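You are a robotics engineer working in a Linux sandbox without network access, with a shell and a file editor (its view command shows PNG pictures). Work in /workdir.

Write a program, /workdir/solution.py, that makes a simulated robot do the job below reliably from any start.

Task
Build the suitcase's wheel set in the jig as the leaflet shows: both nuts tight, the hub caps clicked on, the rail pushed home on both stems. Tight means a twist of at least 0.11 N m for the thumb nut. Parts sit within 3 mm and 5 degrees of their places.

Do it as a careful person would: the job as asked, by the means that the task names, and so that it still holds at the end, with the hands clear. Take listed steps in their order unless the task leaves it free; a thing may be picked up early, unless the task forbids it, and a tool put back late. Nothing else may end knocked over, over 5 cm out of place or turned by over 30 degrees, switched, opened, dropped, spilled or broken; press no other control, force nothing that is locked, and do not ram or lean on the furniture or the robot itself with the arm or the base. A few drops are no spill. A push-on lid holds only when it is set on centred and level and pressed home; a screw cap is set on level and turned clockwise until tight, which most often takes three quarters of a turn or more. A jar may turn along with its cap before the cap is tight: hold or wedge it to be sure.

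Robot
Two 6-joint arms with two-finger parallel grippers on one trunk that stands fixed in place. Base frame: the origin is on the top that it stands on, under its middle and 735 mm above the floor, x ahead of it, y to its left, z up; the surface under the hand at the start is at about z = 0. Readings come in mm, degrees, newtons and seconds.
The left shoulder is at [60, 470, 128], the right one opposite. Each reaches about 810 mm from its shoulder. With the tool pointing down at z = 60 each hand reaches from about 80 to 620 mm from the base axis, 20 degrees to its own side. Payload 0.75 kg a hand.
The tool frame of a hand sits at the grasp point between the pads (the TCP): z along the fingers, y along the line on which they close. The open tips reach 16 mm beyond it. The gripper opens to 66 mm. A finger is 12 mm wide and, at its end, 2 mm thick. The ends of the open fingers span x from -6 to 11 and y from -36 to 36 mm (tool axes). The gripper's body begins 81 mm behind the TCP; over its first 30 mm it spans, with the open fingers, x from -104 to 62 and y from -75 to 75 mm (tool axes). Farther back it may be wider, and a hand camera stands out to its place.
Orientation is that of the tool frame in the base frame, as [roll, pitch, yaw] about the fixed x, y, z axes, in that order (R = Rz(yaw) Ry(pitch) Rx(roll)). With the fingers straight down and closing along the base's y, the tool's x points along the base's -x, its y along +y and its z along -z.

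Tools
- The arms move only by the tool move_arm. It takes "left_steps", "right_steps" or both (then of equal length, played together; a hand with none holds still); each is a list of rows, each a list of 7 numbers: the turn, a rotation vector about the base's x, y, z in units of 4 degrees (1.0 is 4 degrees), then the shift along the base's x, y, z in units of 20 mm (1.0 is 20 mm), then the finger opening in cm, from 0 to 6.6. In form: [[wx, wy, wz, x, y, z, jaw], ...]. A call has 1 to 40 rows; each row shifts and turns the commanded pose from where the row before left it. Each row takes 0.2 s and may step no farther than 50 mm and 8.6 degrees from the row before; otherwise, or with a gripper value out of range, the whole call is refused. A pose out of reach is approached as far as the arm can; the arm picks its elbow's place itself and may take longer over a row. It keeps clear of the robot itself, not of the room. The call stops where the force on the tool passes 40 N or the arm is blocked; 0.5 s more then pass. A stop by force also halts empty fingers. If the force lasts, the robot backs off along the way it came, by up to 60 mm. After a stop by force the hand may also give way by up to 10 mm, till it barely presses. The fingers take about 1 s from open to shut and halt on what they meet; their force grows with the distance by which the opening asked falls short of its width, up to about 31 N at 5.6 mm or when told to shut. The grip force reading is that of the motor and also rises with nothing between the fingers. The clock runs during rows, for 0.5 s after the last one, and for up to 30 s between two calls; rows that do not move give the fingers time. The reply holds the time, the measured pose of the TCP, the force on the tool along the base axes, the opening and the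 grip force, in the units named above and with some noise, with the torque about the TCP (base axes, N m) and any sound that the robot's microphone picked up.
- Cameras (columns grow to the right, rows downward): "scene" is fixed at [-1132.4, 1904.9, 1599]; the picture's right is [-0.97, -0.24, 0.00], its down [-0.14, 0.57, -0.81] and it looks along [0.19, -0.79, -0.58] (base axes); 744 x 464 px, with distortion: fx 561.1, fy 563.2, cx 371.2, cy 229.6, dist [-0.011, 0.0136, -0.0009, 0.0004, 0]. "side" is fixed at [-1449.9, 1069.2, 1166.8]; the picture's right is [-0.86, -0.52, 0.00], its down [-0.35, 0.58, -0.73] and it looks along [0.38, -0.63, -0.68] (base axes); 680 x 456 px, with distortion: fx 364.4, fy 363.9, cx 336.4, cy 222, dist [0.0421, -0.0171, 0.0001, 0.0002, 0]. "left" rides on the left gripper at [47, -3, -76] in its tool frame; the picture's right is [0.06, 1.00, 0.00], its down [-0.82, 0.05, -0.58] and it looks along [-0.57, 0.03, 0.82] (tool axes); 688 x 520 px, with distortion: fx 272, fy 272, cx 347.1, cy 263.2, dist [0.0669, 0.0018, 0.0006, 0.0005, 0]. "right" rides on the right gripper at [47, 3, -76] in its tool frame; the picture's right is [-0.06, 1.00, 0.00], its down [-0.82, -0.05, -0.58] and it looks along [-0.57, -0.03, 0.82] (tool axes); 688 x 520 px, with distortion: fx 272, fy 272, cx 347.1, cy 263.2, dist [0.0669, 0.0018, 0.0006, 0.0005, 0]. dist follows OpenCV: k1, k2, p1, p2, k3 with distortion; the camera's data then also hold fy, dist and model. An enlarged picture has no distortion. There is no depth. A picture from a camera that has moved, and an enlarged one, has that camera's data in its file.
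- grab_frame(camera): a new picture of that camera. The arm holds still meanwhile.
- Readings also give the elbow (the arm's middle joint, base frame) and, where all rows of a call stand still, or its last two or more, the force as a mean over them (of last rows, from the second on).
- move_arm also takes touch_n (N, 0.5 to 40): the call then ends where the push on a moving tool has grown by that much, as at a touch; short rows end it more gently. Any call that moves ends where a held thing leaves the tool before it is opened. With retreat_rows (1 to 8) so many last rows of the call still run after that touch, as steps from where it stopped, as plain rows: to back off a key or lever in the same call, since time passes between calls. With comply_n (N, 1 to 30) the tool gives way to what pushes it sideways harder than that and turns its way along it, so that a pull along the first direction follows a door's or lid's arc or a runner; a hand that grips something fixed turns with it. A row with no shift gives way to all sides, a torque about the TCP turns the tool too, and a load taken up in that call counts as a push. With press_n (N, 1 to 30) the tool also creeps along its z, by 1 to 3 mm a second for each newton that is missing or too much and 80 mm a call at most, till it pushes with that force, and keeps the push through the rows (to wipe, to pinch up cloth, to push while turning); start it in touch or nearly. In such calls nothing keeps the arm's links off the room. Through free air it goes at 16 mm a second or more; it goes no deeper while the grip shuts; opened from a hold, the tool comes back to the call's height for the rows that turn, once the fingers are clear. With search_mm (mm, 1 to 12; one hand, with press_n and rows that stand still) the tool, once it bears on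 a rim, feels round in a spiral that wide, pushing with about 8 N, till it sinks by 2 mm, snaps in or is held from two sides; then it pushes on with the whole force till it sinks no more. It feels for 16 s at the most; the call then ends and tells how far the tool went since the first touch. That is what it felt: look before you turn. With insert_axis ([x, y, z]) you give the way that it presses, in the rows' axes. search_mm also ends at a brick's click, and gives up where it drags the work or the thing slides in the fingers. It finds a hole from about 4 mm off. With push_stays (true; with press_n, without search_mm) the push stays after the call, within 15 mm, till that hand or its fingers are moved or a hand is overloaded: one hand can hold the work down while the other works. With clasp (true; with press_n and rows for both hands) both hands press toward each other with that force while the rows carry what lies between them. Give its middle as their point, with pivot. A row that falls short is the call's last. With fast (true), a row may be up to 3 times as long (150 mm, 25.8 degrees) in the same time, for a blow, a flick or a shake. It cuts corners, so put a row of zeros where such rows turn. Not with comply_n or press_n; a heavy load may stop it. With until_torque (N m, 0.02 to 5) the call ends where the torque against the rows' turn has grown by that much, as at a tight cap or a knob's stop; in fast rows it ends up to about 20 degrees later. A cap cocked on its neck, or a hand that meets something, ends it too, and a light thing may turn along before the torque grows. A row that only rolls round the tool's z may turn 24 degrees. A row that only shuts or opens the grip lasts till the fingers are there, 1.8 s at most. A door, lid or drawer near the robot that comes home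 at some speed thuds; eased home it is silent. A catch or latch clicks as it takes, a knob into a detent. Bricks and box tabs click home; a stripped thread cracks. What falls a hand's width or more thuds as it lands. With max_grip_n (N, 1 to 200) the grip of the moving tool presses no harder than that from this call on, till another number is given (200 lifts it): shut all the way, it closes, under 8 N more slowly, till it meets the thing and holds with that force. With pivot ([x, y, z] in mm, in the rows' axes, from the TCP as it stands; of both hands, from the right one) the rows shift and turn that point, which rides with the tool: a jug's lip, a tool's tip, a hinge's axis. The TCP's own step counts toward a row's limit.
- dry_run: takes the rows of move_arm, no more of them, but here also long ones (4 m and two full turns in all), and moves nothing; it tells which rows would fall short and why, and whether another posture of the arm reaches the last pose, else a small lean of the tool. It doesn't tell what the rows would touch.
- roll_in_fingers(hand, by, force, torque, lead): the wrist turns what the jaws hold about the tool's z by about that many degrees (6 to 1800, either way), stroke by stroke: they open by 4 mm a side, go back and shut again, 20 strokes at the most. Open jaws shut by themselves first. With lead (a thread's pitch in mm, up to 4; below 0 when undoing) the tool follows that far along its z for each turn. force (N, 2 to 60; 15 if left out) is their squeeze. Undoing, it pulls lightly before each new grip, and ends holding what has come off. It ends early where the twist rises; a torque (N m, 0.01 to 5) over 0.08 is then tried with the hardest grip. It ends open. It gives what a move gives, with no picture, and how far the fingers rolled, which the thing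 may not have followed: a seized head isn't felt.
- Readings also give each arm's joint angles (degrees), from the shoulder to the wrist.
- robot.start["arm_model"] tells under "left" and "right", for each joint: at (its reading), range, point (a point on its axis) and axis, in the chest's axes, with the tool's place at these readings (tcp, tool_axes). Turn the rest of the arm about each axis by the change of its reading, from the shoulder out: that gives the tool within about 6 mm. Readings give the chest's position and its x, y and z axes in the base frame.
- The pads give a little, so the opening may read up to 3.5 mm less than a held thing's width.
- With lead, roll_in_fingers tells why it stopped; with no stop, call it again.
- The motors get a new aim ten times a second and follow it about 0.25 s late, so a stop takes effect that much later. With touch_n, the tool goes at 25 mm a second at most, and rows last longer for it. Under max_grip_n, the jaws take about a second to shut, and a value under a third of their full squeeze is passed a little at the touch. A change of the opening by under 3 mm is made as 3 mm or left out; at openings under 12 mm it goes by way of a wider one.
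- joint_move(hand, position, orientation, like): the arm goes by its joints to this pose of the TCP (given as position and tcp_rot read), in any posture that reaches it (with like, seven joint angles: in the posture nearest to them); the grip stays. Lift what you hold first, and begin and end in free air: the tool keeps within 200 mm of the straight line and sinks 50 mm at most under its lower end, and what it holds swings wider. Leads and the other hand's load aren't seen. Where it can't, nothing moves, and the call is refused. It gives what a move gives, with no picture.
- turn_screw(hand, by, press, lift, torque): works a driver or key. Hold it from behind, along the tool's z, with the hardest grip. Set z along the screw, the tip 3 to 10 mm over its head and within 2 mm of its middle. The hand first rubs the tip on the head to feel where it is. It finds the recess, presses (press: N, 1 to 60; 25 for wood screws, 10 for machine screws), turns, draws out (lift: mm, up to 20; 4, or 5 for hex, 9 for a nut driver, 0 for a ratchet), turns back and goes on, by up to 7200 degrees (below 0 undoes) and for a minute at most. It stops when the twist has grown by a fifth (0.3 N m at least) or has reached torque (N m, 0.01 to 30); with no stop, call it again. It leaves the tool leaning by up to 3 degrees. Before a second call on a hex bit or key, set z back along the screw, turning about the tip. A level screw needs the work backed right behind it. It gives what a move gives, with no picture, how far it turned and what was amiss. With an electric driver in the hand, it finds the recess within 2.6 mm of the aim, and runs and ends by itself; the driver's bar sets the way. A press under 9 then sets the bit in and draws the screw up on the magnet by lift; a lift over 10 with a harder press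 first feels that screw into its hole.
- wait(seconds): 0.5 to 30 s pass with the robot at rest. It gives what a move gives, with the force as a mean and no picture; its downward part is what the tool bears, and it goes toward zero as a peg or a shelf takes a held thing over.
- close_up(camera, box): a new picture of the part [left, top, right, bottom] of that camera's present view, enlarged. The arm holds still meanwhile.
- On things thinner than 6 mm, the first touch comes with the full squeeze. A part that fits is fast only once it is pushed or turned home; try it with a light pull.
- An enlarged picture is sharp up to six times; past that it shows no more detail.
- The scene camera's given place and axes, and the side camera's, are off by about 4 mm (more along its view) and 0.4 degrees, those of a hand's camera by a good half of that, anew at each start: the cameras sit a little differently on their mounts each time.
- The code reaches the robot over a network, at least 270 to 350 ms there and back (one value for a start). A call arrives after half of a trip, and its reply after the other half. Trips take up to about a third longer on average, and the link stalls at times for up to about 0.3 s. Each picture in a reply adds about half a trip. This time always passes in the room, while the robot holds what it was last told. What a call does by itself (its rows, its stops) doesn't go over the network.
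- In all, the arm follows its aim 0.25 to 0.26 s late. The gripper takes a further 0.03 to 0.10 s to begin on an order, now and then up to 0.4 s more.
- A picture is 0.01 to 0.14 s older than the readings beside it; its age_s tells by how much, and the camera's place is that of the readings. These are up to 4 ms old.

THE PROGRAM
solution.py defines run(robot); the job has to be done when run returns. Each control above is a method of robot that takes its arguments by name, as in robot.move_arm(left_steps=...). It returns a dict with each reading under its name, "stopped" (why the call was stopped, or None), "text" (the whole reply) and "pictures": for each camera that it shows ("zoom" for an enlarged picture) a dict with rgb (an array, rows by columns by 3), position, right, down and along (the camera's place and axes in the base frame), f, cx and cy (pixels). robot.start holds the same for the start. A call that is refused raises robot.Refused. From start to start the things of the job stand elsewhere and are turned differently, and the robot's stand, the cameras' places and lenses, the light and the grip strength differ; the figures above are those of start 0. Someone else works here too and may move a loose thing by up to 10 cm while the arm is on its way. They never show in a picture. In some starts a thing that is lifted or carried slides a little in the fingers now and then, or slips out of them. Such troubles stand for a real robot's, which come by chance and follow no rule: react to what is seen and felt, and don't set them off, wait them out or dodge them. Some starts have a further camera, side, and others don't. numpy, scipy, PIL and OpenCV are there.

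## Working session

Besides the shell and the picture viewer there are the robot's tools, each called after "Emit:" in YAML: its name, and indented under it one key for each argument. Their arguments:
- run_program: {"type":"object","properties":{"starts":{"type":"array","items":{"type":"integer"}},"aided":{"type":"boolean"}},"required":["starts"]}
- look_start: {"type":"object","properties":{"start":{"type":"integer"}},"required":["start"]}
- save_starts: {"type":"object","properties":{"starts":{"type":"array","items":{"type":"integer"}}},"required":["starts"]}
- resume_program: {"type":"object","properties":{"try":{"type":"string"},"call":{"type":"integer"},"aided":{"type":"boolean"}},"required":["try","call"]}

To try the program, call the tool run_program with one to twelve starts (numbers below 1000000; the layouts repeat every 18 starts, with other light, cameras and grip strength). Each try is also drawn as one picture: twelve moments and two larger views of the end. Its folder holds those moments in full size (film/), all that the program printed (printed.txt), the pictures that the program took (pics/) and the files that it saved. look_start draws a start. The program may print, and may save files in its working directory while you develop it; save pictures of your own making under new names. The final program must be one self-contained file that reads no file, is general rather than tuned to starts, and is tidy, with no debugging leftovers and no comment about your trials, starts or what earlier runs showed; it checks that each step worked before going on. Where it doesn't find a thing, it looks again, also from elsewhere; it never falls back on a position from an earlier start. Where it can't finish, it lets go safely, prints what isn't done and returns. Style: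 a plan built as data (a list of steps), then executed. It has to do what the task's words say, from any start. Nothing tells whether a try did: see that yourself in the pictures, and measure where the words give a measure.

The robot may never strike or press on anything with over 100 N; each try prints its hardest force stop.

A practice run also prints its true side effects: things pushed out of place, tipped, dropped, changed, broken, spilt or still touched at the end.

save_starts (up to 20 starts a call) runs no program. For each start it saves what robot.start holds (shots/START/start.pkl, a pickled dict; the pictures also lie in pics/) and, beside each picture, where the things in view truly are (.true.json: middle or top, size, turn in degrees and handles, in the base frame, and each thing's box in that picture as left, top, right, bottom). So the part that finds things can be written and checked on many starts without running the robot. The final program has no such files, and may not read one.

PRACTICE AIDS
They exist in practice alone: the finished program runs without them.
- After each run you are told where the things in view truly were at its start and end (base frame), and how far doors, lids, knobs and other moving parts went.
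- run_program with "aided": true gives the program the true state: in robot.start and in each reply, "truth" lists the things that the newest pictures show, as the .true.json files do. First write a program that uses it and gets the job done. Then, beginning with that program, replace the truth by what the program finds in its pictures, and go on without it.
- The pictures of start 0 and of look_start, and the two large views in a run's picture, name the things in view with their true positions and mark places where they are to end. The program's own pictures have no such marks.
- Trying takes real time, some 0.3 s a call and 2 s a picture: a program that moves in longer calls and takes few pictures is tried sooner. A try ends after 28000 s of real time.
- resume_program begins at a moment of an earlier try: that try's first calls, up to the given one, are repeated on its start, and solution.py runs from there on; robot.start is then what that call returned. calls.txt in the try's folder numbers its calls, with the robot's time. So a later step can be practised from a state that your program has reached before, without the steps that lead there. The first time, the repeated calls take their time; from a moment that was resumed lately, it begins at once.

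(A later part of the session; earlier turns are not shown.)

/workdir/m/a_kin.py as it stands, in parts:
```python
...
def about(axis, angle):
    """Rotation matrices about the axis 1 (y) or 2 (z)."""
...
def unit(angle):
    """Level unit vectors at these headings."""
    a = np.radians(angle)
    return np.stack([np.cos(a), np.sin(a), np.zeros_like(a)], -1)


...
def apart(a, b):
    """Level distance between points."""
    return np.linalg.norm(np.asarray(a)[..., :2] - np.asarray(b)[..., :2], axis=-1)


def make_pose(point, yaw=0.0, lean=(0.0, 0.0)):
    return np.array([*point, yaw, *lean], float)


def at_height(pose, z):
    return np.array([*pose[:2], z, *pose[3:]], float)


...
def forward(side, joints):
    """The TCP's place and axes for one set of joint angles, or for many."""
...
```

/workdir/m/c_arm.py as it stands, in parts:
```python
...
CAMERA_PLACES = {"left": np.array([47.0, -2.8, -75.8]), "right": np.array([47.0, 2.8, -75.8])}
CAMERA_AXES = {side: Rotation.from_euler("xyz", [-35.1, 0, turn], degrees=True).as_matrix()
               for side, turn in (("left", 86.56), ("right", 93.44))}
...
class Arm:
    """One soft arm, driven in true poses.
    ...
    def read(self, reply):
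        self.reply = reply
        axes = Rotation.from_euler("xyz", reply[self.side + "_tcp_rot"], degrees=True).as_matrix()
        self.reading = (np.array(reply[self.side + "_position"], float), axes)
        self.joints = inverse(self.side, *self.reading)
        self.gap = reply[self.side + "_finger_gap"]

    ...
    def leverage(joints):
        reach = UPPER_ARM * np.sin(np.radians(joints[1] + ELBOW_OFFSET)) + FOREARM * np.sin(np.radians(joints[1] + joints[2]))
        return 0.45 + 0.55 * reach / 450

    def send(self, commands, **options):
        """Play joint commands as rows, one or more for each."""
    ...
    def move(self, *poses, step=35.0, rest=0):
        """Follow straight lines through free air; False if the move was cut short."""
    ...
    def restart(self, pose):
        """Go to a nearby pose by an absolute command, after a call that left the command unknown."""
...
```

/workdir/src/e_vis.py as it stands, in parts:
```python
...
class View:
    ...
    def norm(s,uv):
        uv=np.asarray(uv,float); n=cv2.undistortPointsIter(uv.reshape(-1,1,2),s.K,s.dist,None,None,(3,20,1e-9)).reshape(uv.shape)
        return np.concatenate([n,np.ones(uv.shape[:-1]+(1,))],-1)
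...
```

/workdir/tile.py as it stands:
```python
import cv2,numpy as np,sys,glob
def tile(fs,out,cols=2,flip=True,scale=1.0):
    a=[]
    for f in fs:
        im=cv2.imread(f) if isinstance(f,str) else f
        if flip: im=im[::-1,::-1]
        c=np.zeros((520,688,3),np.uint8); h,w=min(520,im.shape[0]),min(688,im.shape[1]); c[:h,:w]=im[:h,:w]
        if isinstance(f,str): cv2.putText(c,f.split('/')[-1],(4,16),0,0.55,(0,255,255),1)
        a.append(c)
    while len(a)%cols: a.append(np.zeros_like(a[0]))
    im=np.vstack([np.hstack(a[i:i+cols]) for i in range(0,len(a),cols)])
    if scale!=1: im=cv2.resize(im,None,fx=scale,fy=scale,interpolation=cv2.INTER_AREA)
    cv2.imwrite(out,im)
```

```bash
cd /workdir; cat > an1.py <<'E'
exec(open('m/a_kin.py').read()); exec(open('m/c_arm.py').read())
import pickle,glob
np.set_printoptions(precision=2,suppress=True,linewidth=200)
E={}; LAG=[]
for f in sorted(glob.glob('runs/010_*/log.pkl')):
    L=pickle.load(open(f,'rb'))
    for e in L:
        d=e['pose']-e['goal']; E.setdefault(e['tag'],[]).append([np.hypot(*d[:2]),d[2],abs(d[3:]).max()])
        if e['tag'] in('pic','up'): LAG.append((e['ways'],e['cmd']-e['q'],Arm.leverage(e['q']),f))
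for k,v in E.items(): v=np.array(v); print(k,'xy med/p90/max',np.percentile(v[:,0],[50,90,100]),'z',np.percentile(v[:,1],[5,50,95]),'ang',np.percentile(v[:,2],[50,100]))
W=np.array([l[0] for l in LAG]); G=np.array([l[1] for l in LAG]); lv=np.array([l[2] for l in LAG])
for s in (1,-1): print(s,[ (round(np.median(G[W[:,j]==s,j]),2),round(np.std(G[W[:,j]==s,j]),2)) for j in range(6)])
m=W[:,1]<0; print(np.polyfit(lv[m],G[m,1],1),np.std(G[m,1]/lv[m]),np.median(G[m,1]/lv[m]))
for e in L[16:36]: print(e['tag'],(e['pose']-e['goal']),e['ways'].astype(int),e['cmd']-e['q'])
E
python an1.py; python -c "
from tile import tile
import pickle
L=[e for e in pickle.load(open('runs/010_start21/log.pkl','rb')) if e['pic']]
tile([L[i]['pic']['rgb'][...,::-1] for i in (0,1,2,3,4,5,6,7,8,20,22,23)],'v/a.png',4,True,0.7)"
```

```text
pic xy med/p90/max [1.08 1.99 3.14] z [-4.34 -1.2   1.1 ] ang [0.28 0.88]
down xy med/p90/max [0.88 1.7  2.42] z [-2.63 -0.65  0.97] ang [0.27 0.5 ]
fine0 xy med/p90/max [0.92 1.72 2.42] z [-4.6  -1.85 -0.24] ang [0.28 0.58]
fine1 xy med/p90/max [0.82 1.75 2.65] z [-2.7  -1.    0.76] ang [0.27 0.6 ]
fine2 xy med/p90/max [0.81 1.54 2.75] z [-2.47 -0.1   1.36] ang [0.2  0.58]
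up xy med/p90/max [1.15 1.79 2.19] z [-4.5 -2.5 -0.4] ang [0.3  0.68]
1 [(np.float64(0.15), np.float64(0.11)), (np.float64(-0.05), np.float64(0.23)), (np.float64(0.07), np.float64(0.27)), (np.float64(0.11), np.float64(0.16)), (np.float64(0.31), np.float64(0.27)), (np.float64(0.22), np.float64(0.2))]
-1 [(np.float64(-0.16), np.float64(0.11)), (np.float64(-2.19), np.float64(0.37)), (np.float64(-1.0), np.float64(0.36)), (np.float64(-0.14), np.float64(0.17)), (np.float64(-0.25), np.float64(0.23)), (np.float64(-0.18), np.float64(0.2))]
[-4.11  1.77] 0.26583746998029756 -2.282671539297696
pic [ 0.3 -1.6 -2.5  0.3 -0.3  0.3] [-1  1 -1  1  1 -1] [ 0.01 -0.29 -0.96  0.19  0.13  0.26]
down [-0.2 -0.3  0.5 -0.2  0.1 -0. ] [ 1  1  1  1 -1  1] [ 0.17 -0.14 -0.11  0.13 -0.12  0.05]
fine0 [-0.4 -0.1 -2.1  0.3 -0.1  0.2] [ 1  1 -1 -1  1 -1] [ 0.14 -0.36 -0.87 -0.26  0.26  0.16]
fine1 [-0.4 -0.3 -0.4  0.  -0.3  0.1] [ 1 -1 -1 -1  1  1] [ 0.07 -2.24 -0.71 -0.1  -0.06  0.11]
fine2 [ 0.6 -0.2  0.  -0.  -0.1  0. ] [-1 -1  1  1 -1 -1] [-0.1  -2.31  0.2   0.24 -0.35 -0.15]
down [ 0.2 -1.1 -2.4 -0.  -0.   0.3] [-1  1  1  1 -1 -1] [ 0.06 -0.24 -0.04  0.   -0.18  0.07]
fine0 [ 0.7 -1.9 -2.5  0.  -0.3  0.1] [ 1 -1 -1 -1  1  1] [ 0.31 -2.23 -1.04 -0.06  0.3   0.32]
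fine1 [-1.2  0.8 -0.7  0.  -0.3  0. ] [ 1 -1 -1  1  1  1] [ 0.02 -2.33 -0.93  0.38  0.09 -0.01]
fine2 [-0.9  0.3 -1.1  0.1  0.  -0.1] [-1 -1  1  1 -1 -1] [-0.28 -2.22 -0.32  0.45  0.14 -0.25]
down [ 1.  -0.2  0.3  0.1  0.2  0.3] [-1  1  1  1 -1 -1] [-0.   -0.24  0.04  0.07 -0.12  0.19]
fine0 [ 1.  -0.4 -0.4  0.1 -0.1 -0. ] [ 1 -1  1 -1 -1  1] [ 0.24 -2.23  0.23 -0.13 -0.22  0.37]
fine1 [-0.4  0.6 -0.5  0.1 -0.1  0.1] [ 1 -1  1  1 -1  1] [ 0.14 -2.35  0.4   0.18 -0.35  0.39]
fine2 [-0.  -0.5 -1.2 -0.3 -0.1  0.1] [-1 -1  1  1 -1  1] [-0.09 -2.44  0.27  0.18 -0.28  0.11]
up [-0.6 -1.4 -0.7  0.2  0.3  0. ] [ 1 -1 -1  1  1 -1] [ 0.29 -1.94 -1.71 -0.03  0.86  0.2 ]
pic [ 1.9  0.   0.7  0.2 -0.1 -0.1] [-1 -1  1 -1 -1 -1] [-0.08 -2.08  0.51 -0.06 -0.39  0.02]
down [-0.2  0.6 -0.  -0.2  0.   0.1] [ 1  1  1  1 -1  1] [ 0.06 -0.17  0.15  0.15 -0.32 -0.06]
fine0 [ 0.8 -0.3 -0.8 -0.1 -0.1 -0.1] [-1 -1  1 -1 -1 -1] [-0.11 -1.97  0.15 -0.04 -0.14 -0.33]
fine1 [ 0.3 -0.1 -0.6 -0.1  0.1 -0. ] [-1 -1  1  1  1 -1] [-0.05 -1.98  0.08  0.07  0.31 -0.28]
fine2 [-0.3 -1.   0.5  0.5 -0.2  0.2] [ 1 -1 -1 -1  1 -1] [ 0.2  -1.98 -0.7  -0.09 -0.1   0.23]
down [ 0.2  1.7 -0.6  0.2 -0.   0.4] [ 1  1  1  1 -1  1] [ 0.08 -0.53  0.53 -0.01 -0.61  0.39]
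```

View /workdir/v/a.png

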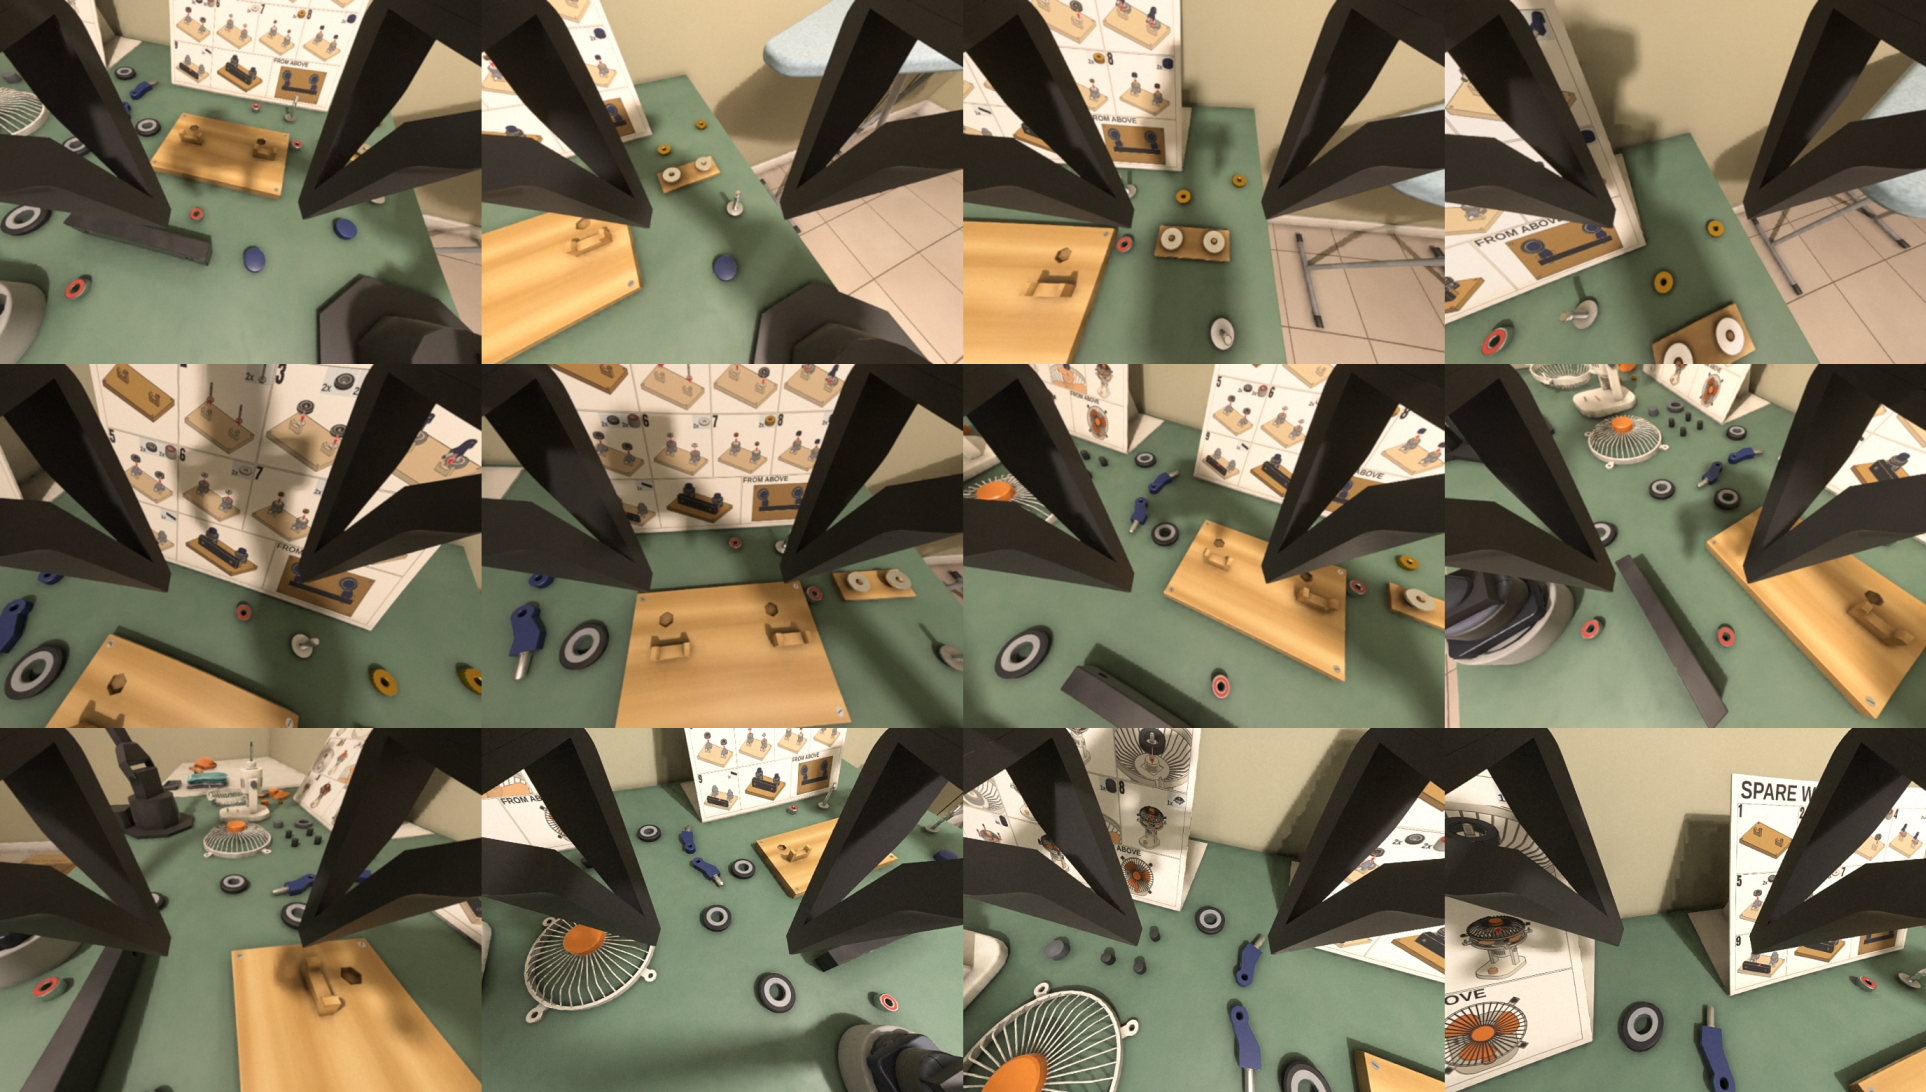

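```bash
cd /workdir; cat > x/s2.py <<'E'
import pickle
def run(robot):
    log=[]; L,a=Arm(robot,'left'),Arm(robot,'right')
    L.restart(at_height(L.pose,300)); L.move(make_pose((280,380,300)))
    a.restart(a.pose+[0,0,-10,0,0,0])
    a.move(make_pose((375,-150,130)),make_pose((375,-150,95)),step=20)
    def note(t): log.append((t,a.command.copy(),a.joints.copy(),a.reading[0],a.reply['t']))
    note('arr')
    for k in range(3): a.send([a.command]); note('hold')
    mid=np.array([0,-1.1,-0.4,0,0,0]); q0=a.joints.copy()
    for k in range(6): a.send([q0+mid]); note('mid')
    for j,st in ((0,.08),(3,.12),(4,.12),(2,.15),(1,.3)):
        c=a.command.copy()
        for s in (1,-1):
            for k in range(8 if s>0 else 12):
                c[j]+=s*st; a.send([c]); note(f'j{j}')
        a.send([a.joints+mid]); note('mid')
    pickle.dump(log,open('log.pkl','wb'))
E
cat m/a_kin.py m/c_arm.py x/s2.py > solution.py
```

```text
(no output)
```

Emit:
run_program:
  starts: [0]

```text
start 0: the program ran to its end; ended at 127 s after 118 calls; force stops 0; side effects: none; picture: runs/011_start0/film.png
truly, at the start (base frame, mm): wheel axle middle [218.0, -242.0, 31.0], turned -92.0 degrees; wheel bearing middle [515.0, 189.0, 7.0], turned -99.0 degrees; suitcase wheel middle [609.0, 58.0, 6.0], turned 13.0 degrees; wheel bearing middle [273.0, 148.0, 7.0], turned -6.0 degrees; suitcase wheel middle [147.0, -38.0, 6.0], turned -86.0 degrees; castor leg middle [363.0, 32.0, 7.0], turned -95.0 degrees; wheel washer middle [428.0, -366.0, 20.0], turned -103.0 degrees; wheel axle middle [541.0, -476.0, 31.0], turned 143.0 degrees; wheel bearing middle [455.0, -194.0, 7.0], turned 115.0 degrees; suitcase wheel middle [227.0, 38.0, 6.0], turned 140.0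 degrees; suitcase wheel middle [467.0, -89.0, 6.0], turned -60.0 degrees; castor leg middle [127.0, 65.0, 7.0], turned 6.0 degrees; wheel washer middle [414.0, -426.0, 20.0], turned -103.0 degrees; castor rail middle [110.0, -256.0, 22.0], turned 77.0 degrees; thumb nut middle [302.0, -342.0, 5.0], turned 116.0 degrees; hub cap middle [467.0, -493.0, 6.0], turned 48.0 degrees
truly, at the end (base frame, mm): wheel axle middle [218.0, -242.0, 31.0], turned -92.0 degrees; wheel bearing middle [515.0, 189.0, 7.0], turned -99.0 degrees; suitcase wheel middle [609.0, 58.0, 6.0], turned 13.0 degrees; suitcase wheel middle [147.0, -38.0, 6.0], turned -86.0 degrees; castor leg middle [363.0, 32.0, 7.0], turned -95.0 degrees; wheel washer middle [428.0, -366.0, 20.0], turned -103.0 degrees; wheel bearing middle [455.0, -194.0, 7.0], turned 115.0 degrees; suitcase wheel middle [227.0, 38.0, 6.0], turned 140.0 degrees; suitcase wheel middle [467.0, -89.0, 6.0], turned -60.0 degrees; castor leg middle [127.0, 65.0, 7.0], turned 6.0 degrees; castor rail middle [110.0, -256.0, 22.0], turned 77.0 degrees; thumb nut middle [302.0, -342.0, 5.0], turned 116.0 degrees; hub cap middle [467.0, -493.0, 6.0], turned 48.0 degrees; thumb nut middle [464.0, -250.0, 5.0], turned 112.0 degrees; hub cap middle [279.0, -466.0, 6.0], turned -3.0 degrees; wheel set leaflet middle [619.0, -203.0, 133.0], turned -90.0 degrees
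```

```bash
cd /workdir; python - <<'E'
import pickle,numpy as np
np.set_printoptions(precision=2,suppress=True,linewidth=200)
L=pickle.load(open('runs/011_start0/log.pkl','rb'))
for t,c,q,p,tt in L[:10]: print(t,q-L[0][2],p-L[0][3])
for j in (0,3,4,2,1):
    i=[k for k,l in enumerate(L) if l[0]==f'j{j}']; b=L[i[0]-1]
    C=np.array([L[k][1][j]-b[1][j] for k in i]); Q=np.array([L[k][2]-b[2] for k in i])
    print(j,'cmd',C); print('  q  ',Q[:,j]); print('  others sd',Q.std(0))
E
```

```text
arr [0. 0. 0. 0. 0. 0.] [0. 0. 0.]
hold [ 0.02 -0.    0.08  0.   -0.08  0.02] [-0.2  0.  -0.4]
hold [ 0.01  0.12 -0.05  0.    0.07  0.01] [-0.1  0.  -0.7]
hold [ 0.02  0.1   0.05  0.   -0.    0.02] [-0.3 -0.1 -1. ]
mid [0.03 0.03 0.15 0.   0.24 0.02] [-1.3 -1.  -1. ]
mid [ 0.07  0.04  0.14 -0.07  0.03  0.09] [-0.8 -0.4 -1. ]
mid [ 0.07  0.04  0.14 -0.07  0.03  0.09] [-0.8 -0.4 -1. ]
mid [ 0.08  0.05  0.12 -0.07  0.04  0.1 ] [-0.8 -0.3 -1. ]
mid [ 0.08  0.05  0.11 -0.07  0.06  0.1 ] [-0.8 -0.3 -0.9]
mid [ 0.08  0.05  0.11 -0.07  0.06  0.1 ] [-0.8 -0.3 -0.9]
0 cmd [ 0.08  0.16  0.24  0.32  0.4   0.48  0.56  0.64  0.56  0.48  0.4   0.32  0.24  0.16  0.08  0.   -0.08 -0.16 -0.24 -0.32]
  q   [-0.04 -0.03 -0.03 -0.01  0.04  0.06  0.07  0.13  0.15  0.16  0.16  0.17  0.15  0.09  0.09  0.09  0.08  0.06 -0.04 -0.16]
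  others sd [0.09 0.02 0.04 0.13 0.06 0.16]
3 cmd [ 0.12  0.24  0.36  0.48  0.6   0.72  0.84  0.96  0.84  0.72  0.6   0.48  0.36  0.24  0.12  0.   -0.12 -0.24 -0.36 -0.48]
  q   [ 0.    0.22  0.22  0.22  0.45  0.45  0.67  0.67  0.67  0.67  0.67  0.67  0.37  0.44  0.44  0.44  0.15 -0.15 -0.15 -0.15]
  others sd [0.04 0.03 0.05 0.28 0.05 0.04]
4 cmd [ 0.12  0.24  0.36  0.48  0.6   0.72  0.84  0.96  0.84  0.72  0.6   0.48  0.36  0.24  0.12  0.   -0.12 -0.24 -0.36 -0.48]
  q   [-0.08  0.22  0.24  0.24  0.22  0.44  0.43  1.11  1.    0.9   0.91  0.63  0.63  0.34  0.32  0.34  0.05  0.05 -0.22 -0.21]
  others sd [0.02 0.03 0.04 0.03 0.38 0.02]
2 cmd [ 0.15  0.3   0.45  0.6   0.75  0.9   1.05  1.2   1.05  0.9   0.75  0.6   0.45  0.3   0.15  0.   -0.15 -0.3  -0.45 -0.6 ]
  q   [ 0.05  0.06  0.09  0.46  0.58  0.47  0.8   0.78  0.86  0.88  0.95  0.89  0.78  0.66  0.6   0.48  0.31  0.12 -0.01 -0.16]
  others sd [0.04 0.04 0.34 0.08 0.11 0.06]
1 cmd [ 0.3  0.6  0.9  1.2  1.5  1.8  2.1  2.4  2.1  1.8  1.5  1.2  0.9  0.6  0.3  0.  -0.3 -0.6 -0.9 -1.2]
  q   [-0.01  0.02  0.01  0.27  0.44  0.94  0.95  1.26  1.3   1.37  1.32  1.32  1.34  1.32  1.31  1.2   0.94  0.77  0.46 -0.1 ]
  others sd [0.02 0.53 0.09 0.02 0.16 0.02]
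```

```bash
cd /workdir; cat > x/s2.py <<'E'
import pickle
def run(robot):
    log=[]; L,a=Arm(robot,'left'),Arm(robot,'right'); rng=np.random.default_rng(0)
    L.restart(at_height(L.pose,300)); L.move(make_pose((280,380,300)))
    a.restart(a.pose+[0,0,-10,0,0,0])
    def tcp(q): return forward('right',q)[0]
    for n in range(18):
        g=make_pose((rng.uniform(330,420),rng.uniform(-300,-100),rng.uniform(80,100)),rng.uniform(-20,60))
        a.move(at_height(g,130)); a.move(g,step=15); mode=n%3
        log.append((mode,'arr',a.pose-g,a.command-a.joints))
        for k in range(3):
            q=a.joints.copy(); J=np.column_stack([tcp(q+np.eye(6)[j]*.1)-tcp(q) for j in (1,3,4)])*10
            dq=np.linalg.solve(J,g[:3]-[0,0,5]-tcp(q))
            c=a.command.copy(); back=c.copy()
            if mode==2 and k==0: c[1]=back[1]=q[1]-0.6; c[2]=back[2]=q[2]-0.25
            for j,d in zip((3,4),dq[1:]):
                if abs(d)>0.07:
                    s=np.sign(d); c[j]=q[j]+d+s*0.2; back[j]=c[j]-s*(1.0 if mode else 0)
            a.send([back,c] if mode else [c])
            q=a.joints.copy(); d2=(g[2]-5-tcp(q)[2])/J[2,0]
            log.append((mode,f't{k}',np.r_[tcp(q+np.eye(6)[1]*d2)-g[:3],dq],a.command-a.joints))
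        c=a.command.copy(); c[1]=q[1]+d2-0.1; a.send([(c+a.command)/2,c]); a.ways[:]=0
        log.append((mode,'j2',a.pose-g,a.command-a.joints))
    pickle.dump(log,open('log.pkl','wb'))
E
cat m/a_kin.py m/c_arm.py x/s2.py > solution.py
```

```text
(no output)
```

Emit:
run_program:
  starts: [1]

```text
start 1: the program ran to its end; ended at 167 s after 111 calls; force stops 0; side effects: none; picture: runs/012_start1/film.png
truly, at the start (base frame, mm): wheel axle middle [221.0, -328.0, 31.0], turned -161.0 degrees; wheel bearing middle [371.0, 163.0, 7.0], turned 47.0 degrees; suitcase wheel middle [126.0, -14.0, 6.0], turned -64.0 degrees; wheel bearing middle [558.0, 96.0, 7.0], turned 67.0 degrees; suitcase wheel middle [249.0, 36.0, 6.0], turned -1.0 degrees; castor leg middle [471.0, 173.0, 7.0], turned -148.0 degrees; wheel washer middle [352.0, -370.0, 20.0], turned -88.0 degrees; wheel axle middle [413.0, -327.0, 31.0], turned -58.0 degrees; wheel bearing middle [478.0, -231.0, 7.0], turned 75.0 degrees; suitcase wheel middle [129.0, -104.0, 6.0], turned 32.0 degrees; wheel bearing middle [450.0, -14.0, 7.0], turned -155.0 degrees; suitcase wheel middle [323.0, 49.0, 6.0], turned -96.0 degrees; castor leg middle [427.0, 49.0, 7.0], turned -107.0 degrees; wheel washer middle [354.0, -432.0, 20.0], turned -88.0 degrees; castor rail middle [86.0, -185.0, 22.0], turned -173.0 degrees; thumb nut middle [97.0, -331.0, 5.0], turned 45.0 degrees
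truly, at the end (base frame, mm): wheel axle middle [221.0, -328.0, 31.0], turned -161.0 degrees; wheel bearing middle [371.0, 163.0, 7.0], turned 47.0 degrees; suitcase wheel middle [126.0, -14.0, 6.0], turned -64.0 degrees; wheel bearing middle [558.0, 96.0, 7.0], turned 67.0 degrees; suitcase wheel middle [249.0, 36.0, 6.0], turned -1.0 degrees; castor leg middle [471.0, 173.0, 7.0], turned -148.0 degrees; wheel washer middle [352.0, -370.0, 20.0], turned -88.0 degrees; wheel axle middle [413.0, -327.0, 31.0], turned -58.0 degrees; wheel bearing middle [478.0, -231.0, 7.0], turned 75.0 degrees; suitcase wheel middle [129.0, -104.0, 6.0], turned 32.0 degrees; wheel bearing middle [450.0, -14.0, 7.0], turned -155.0 degrees; suitcase wheel middle [323.0, 49.0, 6.0], turned -96.0 degrees; castor leg middle [427.0, 49.0, 7.0], turned -107.0 degrees; wheel washer middle [354.0, -432.0, 20.0], turned -88.0 degrees; castor rail middle [86.0, -185.0, 22.0], turned -173.0 degrees; thumb nut middle [97.0, -331.0, 5.0], turned 45.0 degrees
```

```bash
cd /workdir; python - <<'E'
import pickle,numpy as np
np.set_printoptions(precision=2,suppress=True,linewidth=200)
L=pickle.load(open('runs/012_start1/log.pkl','rb'))
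for m in range(3):
  for t in ('arr','t0','t1','t2','j2'):
    d=np.array([l[2] for l in L if l[:2]==(m,t)]); e=np.array([l[3] for l in L if l[:2]==(m,t)]); print(m,t,np.hypot(d[:,0],d[:,1]),d[:,2].mean().round(1),'e4',abs(e[:,3]),'e5',abs(e[:,4]))
E
```

```text
0 arr [1.21 1.77 2.55 1.52 1.46 2.61] -0.2 e4 [0.21 0.1  0.35 0.19 0.02 0.2 ] e5 [0.49 0.53 0.33 0.07 0.46 0.51]
0 t0 [1.93 1.12 0.78 0.73 1.15 0.6 ] -5.0 e4 [0.23 0.25 0.08 0.16 0.41 0.11] e5 [0.03 0.17 0.12 0.36 0.01 0.29]
0 t1 [1.5  1.02 0.56 1.41 0.81 1.36] -5.0 e4 [0.18 0.36 0.09 0.3  0.31 0.16] e5 [0.24 0.36 0.22 0.   0.39 0.29]
0 t2 [0.49 1.01 0.33 0.2  0.21 0.69] -5.0 e4 [0.23 0.41 0.32 0.1  0.26 0.26] e5 [0.37 0.59 0.24 0.45 0.11 0.12]
0 j2 [0.36 0.38 0.46 0.25 0.7  1.4 ] -5.4 e4 [0.25 0.05 0.32 0.09 0.16 0.26] e5 [0.08 0.04 0.23 0.19 0.09 0.08]
1 arr [1.11 0.5  1.61 1.38 2.06 1.45] -0.0 e4 [0.07 0.04 0.06 0.26 0.02 0.16] e5 [0.14 0.6  0.11 0.46 0.04 0.17]
1 t0 [1.46 2.17 1.44 2.26 1.18 0.35] -5.0 e4 [0.11 0.05 0.14 0.22 0.36 0.13] e5 [0.51 0.43 0.22 0.17 0.29 0.15]
1 t1 [1.05 1.63 0.77 1.42 0.66 0.51] -5.0 e4 [0.41 0.36 0.1  0.18 0.37 0.52] e5 [0.34 0.16 0.13 0.63 0.11 0.08]
1 t2 [0.38 1.37 0.6  1.1  1.06 1.22] -5.0 e4 [0.25 0.22 0.23 0.19 0.45 0.2 ] e5 [0.71 0.49 0.51 0.36 0.36 0.25]
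1 j2 [1.67 0.66 0.31 1.93 0.52 0.98] -5.1 e4 [0.15 0.21 0.28 0.22 0.16 0.14] e5 [0.27 0.03 0.21 0.11 0.07 0.06]
2 arr [1.31 0.78 1.33 1.39 0.91 0.71] 0.0 e4 [0.18 0.06 0.12 0.15 0.07 0.2 ] e5 [0.41 0.54 0.2  0.16 0.35 0.56]
2 t0 [0.97 1.76 0.19 0.22 1.22 1.55] -5.0 e4 [0.06 0.42 0.18 0.24 0.   0.41] e5 [0.3  0.56 0.16 0.12 0.57 0.24]
2 t1 [0.31 0.61 0.37 1.26 1.13 0.56] -5.0 e4 [0.13 0.34 0.18 0.11 0.31 0.22] e5 [0.08 0.21 0.1  0.03 0.53 0.29]
2 t2 [0.22 0.5  0.23 1.82 0.66 1.24] -5.0 e4 [0.15 0.28 0.23 0.48 0.28 0.29] e5 [0.15 0.11 0.08 0.03 0.24 0.15]
2 j2 [0.61 1.29 0.12 0.52 0.84 0.77] -4.6 e4 [0.08 0.25 0.22 0.14 0.01 0.21] e5 [0.   0.33 0.35 0.07 0.29 0.07]
```

```bash
cd /workdir; cat > m/b_vis.py <<'E'
# ---------------------------------------------------------------- seeing

TABLE_TINT = np.array([-0.22, -0.17])  # log(red / green) and log(blue / green) of the table in white light
FINGER_SHADE = np.array([[0, 228], [272, 184], [278, 240], [170, 519], [0, 519]])  # an open finger, with a margin
RED, BRASS, BLUE, PALE, STEEL, DARK = (1, -1, 0), (1, 0, -1), (0, -1, 1), (0.3, 0.2, 0.5), (-0.6, 0, 1), (0, -1, 0)


def colour_ratios(rgb):
    smooth = cv2.GaussianBlur(rgb, (0, 0), 0.8) + 3
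    return np.log(smooth[..., 0] / smooth[..., 1]), np.log(smooth[..., 2] / smooth[..., 1]), smooth[..., 1]


def colour_cast(pictures):
    """A camera's cast, from the green table that fills the top of its pictures."""
    a, b, light = colour_ratios(np.vstack([p["rgb"][:200:2, ::2] for p in pictures]).astype(np.float32))
    lit = light > 50
    table = lit & (a + b > -1.0) & (a < np.percentile(a[lit], 15) + 0.08) & (b < 0.1)
    return np.array([np.median(a[table]), np.median(b[table])]) - TABLE_TINT


class View:
    """A picture without its colour cast, and the place and axes of the camera that took it."""

    def __init__(self, picture, cast, place, axes):
        self.rgb = picture["rgb"] * np.exp([-cast[0], 0, -cast[1]]).astype(np.float32)
        self.f, self.middle = picture["f"], np.array([picture["cx"], picture["cy"]])
        self.distortion = np.array(picture.get("dist", np.zeros(5)), float)
        self.place, self.axes = place, axes

    def project(self, points):
        local = (np.asarray(points, float) - self.place) @ self.axes
        x, y = np.moveaxis(local[..., :2] / np.maximum(local[..., 2:], 1e-3), -1, 0)
        k1, k2, p1, p2 = self.distortion[:4]
        r2 = x * x + y * y
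        k = 1 + k1 * r2 + k2 * r2 * r2
        bent = [x * k + 2 * p1 * x * y + p2 * (r2 + 2 * x * x), y * k + p1 * (r2 + 2 * y * y) + 2 * p2 * x * y]
        return np.clip(np.stack(bent, -1) * self.f + self.middle, -1e4, 1e4)

    def contains(self, pixels, margin=2):
        return np.all((pixels > margin) & (pixels < np.array(self.rgb.shape[1::-1]) - 1 - margin), -1)

    def slide(self, point, z):
        """The point at height z that lies behind this one in the picture."""
        ray = np.asarray(point, float) - self.place
        return self.place + ray * (z - self.place[2]) / ray[..., 2:]

    def sample(self, image, points):
        pixels = self.project(points).astype(np.float32)
        return cv2.remap(image, pixels, None, cv2.INTER_LINEAR, borderMode=cv2.BORDER_CONSTANT)

    def fit(self, outline, colour, guess, yaw=0.0, span=2.0):
        """Lay an outline on the edges where a colour fades outward; None if too little of it shows."""
        image = self.rgb @ np.array(colour, np.float32)
        centre, growth = np.array(guess, float), 0.0
        pixel = max(np.linalg.norm(centre - self.place) / self.f, 0.12)
        for reach in (span, min(span, 1 + 2 * pixel), min(span, 0.4 + 2 * pixel)):
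            turn = about(2, yaw)
            arms, normals = outline.points @ turn.T, outline.normals @ turn.T
            points = centre + arms + growth * normals
            points[np.sum((self.place - points) * normals, 1) > 0, 2] -= outline.depth
            steps = np.linspace(-1, 1, 61) * (reach + 2 * pixel)
            lines = points[:, None] + normals[:, None] * steps[:, None]
            seen = self.contains(self.project(lines)).all(1)
            if seen.sum() < 0.4 * len(seen):
                return None
            pace = steps[1] - steps[0]
            slope = -ndimage.gaussian_filter1d(self.sample(image, lines), max(0.7 * pixel / pace, 0.8), order=1, mode="nearest")
            peak = np.where(abs(steps) <= reach, slope, -np.inf).argmax(1).clip(1, 59)
            before, top, after = (slope[np.arange(len(peak)), peak + k] for k in (-1, 0, 1))
            shifts = steps[peak] + pace * np.clip(0.5 * (before - after) / np.minimum(before - 2 * top + after, -1e-6), -1, 1)
            trust = seen * np.clip(top / max(np.percentile(top[seen], 60), 1e-6), 0, 1) ** 2
            system = np.column_stack([normals[:, :2], np.radians(np.cross(arms, normals)[:, 2]), np.ones(len(arms))])
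            weights = trust
            for scale in (reach, reach / 2, 2 * pixel, pixel, 0.6 * pixel, 0.6 * pixel):
                normal = system.T @ (system * weights[:, None]) + np.diag([1e-3, 1e-3, 1e-5, 0.5])
                change = np.linalg.solve(normal, system.T @ (weights * shifts) - [0, 0, 0, 0.5 * growth])
                misses = shifts - system @ change
                weights = trust / (1 + (misses / scale) ** 2) ** 2
            centre[:2] += change[:2]
            yaw, growth = yaw + change[2], growth + change[3]
        share = np.mean((abs(misses) < 0.15 + 0.6 * pixel) & (trust > 0.1))
        return Fit(centre, yaw, growth, share, np.median(top[seen]) / pace * pixel)


@dataclass
class Fit:
    centre: np.ndarray
    yaw: float
    growth: float  # how much wider than its outline the thing looks
    share: float  # how much of the outline lies on edges
    contrast: float


@dataclass
class Outline:
    points: np.ndarray
    normals: np.ndarray
    depth: float = 0.0  # where the side has the top's colour, the near edge lies this much lower


def circle(radius, depth=0.0):
    normals = unit(np.arange(48) * 7.5)
    return Outline(radius * normals, normals, depth)


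def polyline(*edges, depth=0.0, pitch=2.5):
    """An outline of straight edges ((x0, y0), (x1, y1)), each running anticlockwise."""
    points, normals = [], []
    for start, end in np.array(edges, float):
        length = np.linalg.norm(end - start)
        n = max(int(length / pitch), 2)
        points += [[*(start + (end - start) * (k + 0.5) / n), 0] for k in range(n)]
        normals += [[(end - start)[1] / length, (start - end)[0] / length, 0]] * n
    return Outline(np.array(points), np.array(normals), depth)


class Plan:
    """A view laid flat at one height, one cell to the millimetre, with the cells sorted by colour."""

    def __init__(self, view, middle, half, z=10.0):
        self.view, self.corner = view, np.array([middle[0] - half, middle[1] - half, z])
        cells = np.moveaxis(np.mgrid[:2 * half, :2 * half, :1], 0, -1)[:, :, 0] + self.corner
        clear = np.full(view.rgb.shape[:2], 255, np.uint8)
        cv2.fillPoly(clear, [FINGER_SHADE, FINGER_SHADE * [-1, 1] + [694, 0]], 0)
        steep = apart(cells, view.place) < 1.5 * (view.place[2] - z)
        self.seen = (view.sample(clear, cells) == 255) & steep
        a, b, light = (view.sample(layer, cells) for layer in colour_ratios(view.rgb))
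        self.a, self.b, self.light = a, b, light
        self.table = self.seen & (a < -0.1) & (b < -0.03) & (a + b < -0.24)
        wood = (a > 0.12) & (b < -0.3)
        plain = self.seen & ~self.table & (abs(a) < 0.16) & (b > -0.3) & (b < 0.22)
        level = np.median(light[self.table]) if self.table.any() else 100
        self.colours = {
            "red": self.seen & (a > 0.42) & (b > -0.35),
            "brass": self.seen & (a > 0.12) & (b < -0.95),
            "blue": self.seen & (b > 0.25) & (a < 0.15),
            "wood": self.seen & wood,
            "pale": plain & (light > 0.72 * level),
            "black": plain & (light <= 0.72 * level)}

    def blobs(self, mask, least, most):
        """The middle and the cells of every patch whose area lies in this range."""
        count, labels, stats, _ = cv2.connectedComponentsWithStats(mask.astype(np.uint8))
        for label in range(1, count):
            if least < stats[label, cv2.CC_STAT_AREA] < most:
                left, top, width, height = stats[label, :4]
                cells = np.argwhere(labels[top:top + height, left:left + width, None] == label) + [top, left, 0] + self.corner
                yield cells.mean(0), cells

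    def share(self, mask, points):
        """How many of these points fall on the mask, from 0 to 1."""
        cells = (self.view.slide(points, self.corner[2]) - self.corner)[..., :2].reshape(-1, 2)
        return ndimage.map_coordinates(mask, cells.T, order=0).mean()


E
cat > cv1.py <<'E'
import sys,pickle,glob,time
for f in ('a_kin','b_vis','c_arm'): exec(open(f'm/{f}.py').read())
np.set_printoptions(precision=2,suppress=True,linewidth=200)
ims=[]
for f in sorted(glob.glob('runs/010_*/log.pkl')):
  L=[e for e in pickle.load(open(f,'rb')) if e['pic']]
  for side,idx in (('right',(2,16)),('left',(1,))):
    P=[e for e in L if e['side']==side]; cast=colour_cast([e['pic'] for e in P]); print(f,side,cast,np.std([colour_cast([e['pic']]) for e in P],0))
    for i in idx:
        e=P[i]; p,R=e['reading']; v=View(e['pic'],cast,p+R@CAMERA_PLACES[side],R@CAMERA_AXES[side])
        t=time.time(); pl=Plan(v,v.place+[90,0,0],190); t=time.time()-t
        cells=np.moveaxis(np.mgrid[:380,:380,:1],0,-1)[:,:,0]+pl.corner
        im=v.sample(v.rgb,cells).clip(0,255).astype(np.uint8); c=np.full_like(im,(255,0,255)); c[~pl.seen]=60; c[pl.table]=(0,120,0)
        for k,col in (('wood',(170,110,40)),('pale',(255,255,255)),('black',(0,0,0)),('red',(255,0,0)),('brass',(255,255,0)),('blue',(0,0,255))): c[pl.colours[k]]=col
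        ims.append(np.vstack([im[::-1,::-1],c[::-1,::-1]])[...,::-1])
print(t)
cv2.imwrite('v/a.png',cv2.resize(np.vstack([np.hstack(ims[:9]),np.hstack(ims[9:])]),None,fx=.58,fy=.58,interpolation=cv2.INTER_AREA))
E
python cv1.py
```

```text
runs/010_start0/log.pkl right [0.01 0.  ] [0.01 0.03]
runs/010_start0/log.pkl left [-0.04  0.02] [0.01 0.01]
runs/010_start105/log.pkl right [0.01 0.01] [0.01 0.02]
runs/010_start105/log.pkl left [0.03 0.  ] [0.01 0.01]
runs/010_start21/log.pkl right [ 0.14 -0.08] [0.01 0.03]
runs/010_start21/log.pkl left [ 0.1  -0.04] [0.01 0.01]
runs/010_start42/log.pkl right [0.02 0.04] [0.01 0.03]
runs/010_start42/log.pkl left [0.04 0.02] [0.01 0.01]
runs/010_start64/log.pkl right [ 0.11 -0.08] [0.01 0.03]
runs/010_start64/log.pkl left [ 0.07 -0.05] [0.01 0.01]
runs/010_start85/log.pkl right [ 0.04 -0.04] [0.01 0.02]
runs/010_start85/log.pkl left [ 0.05 -0.05] [0.01 0.01]
0.028654813766479492
```

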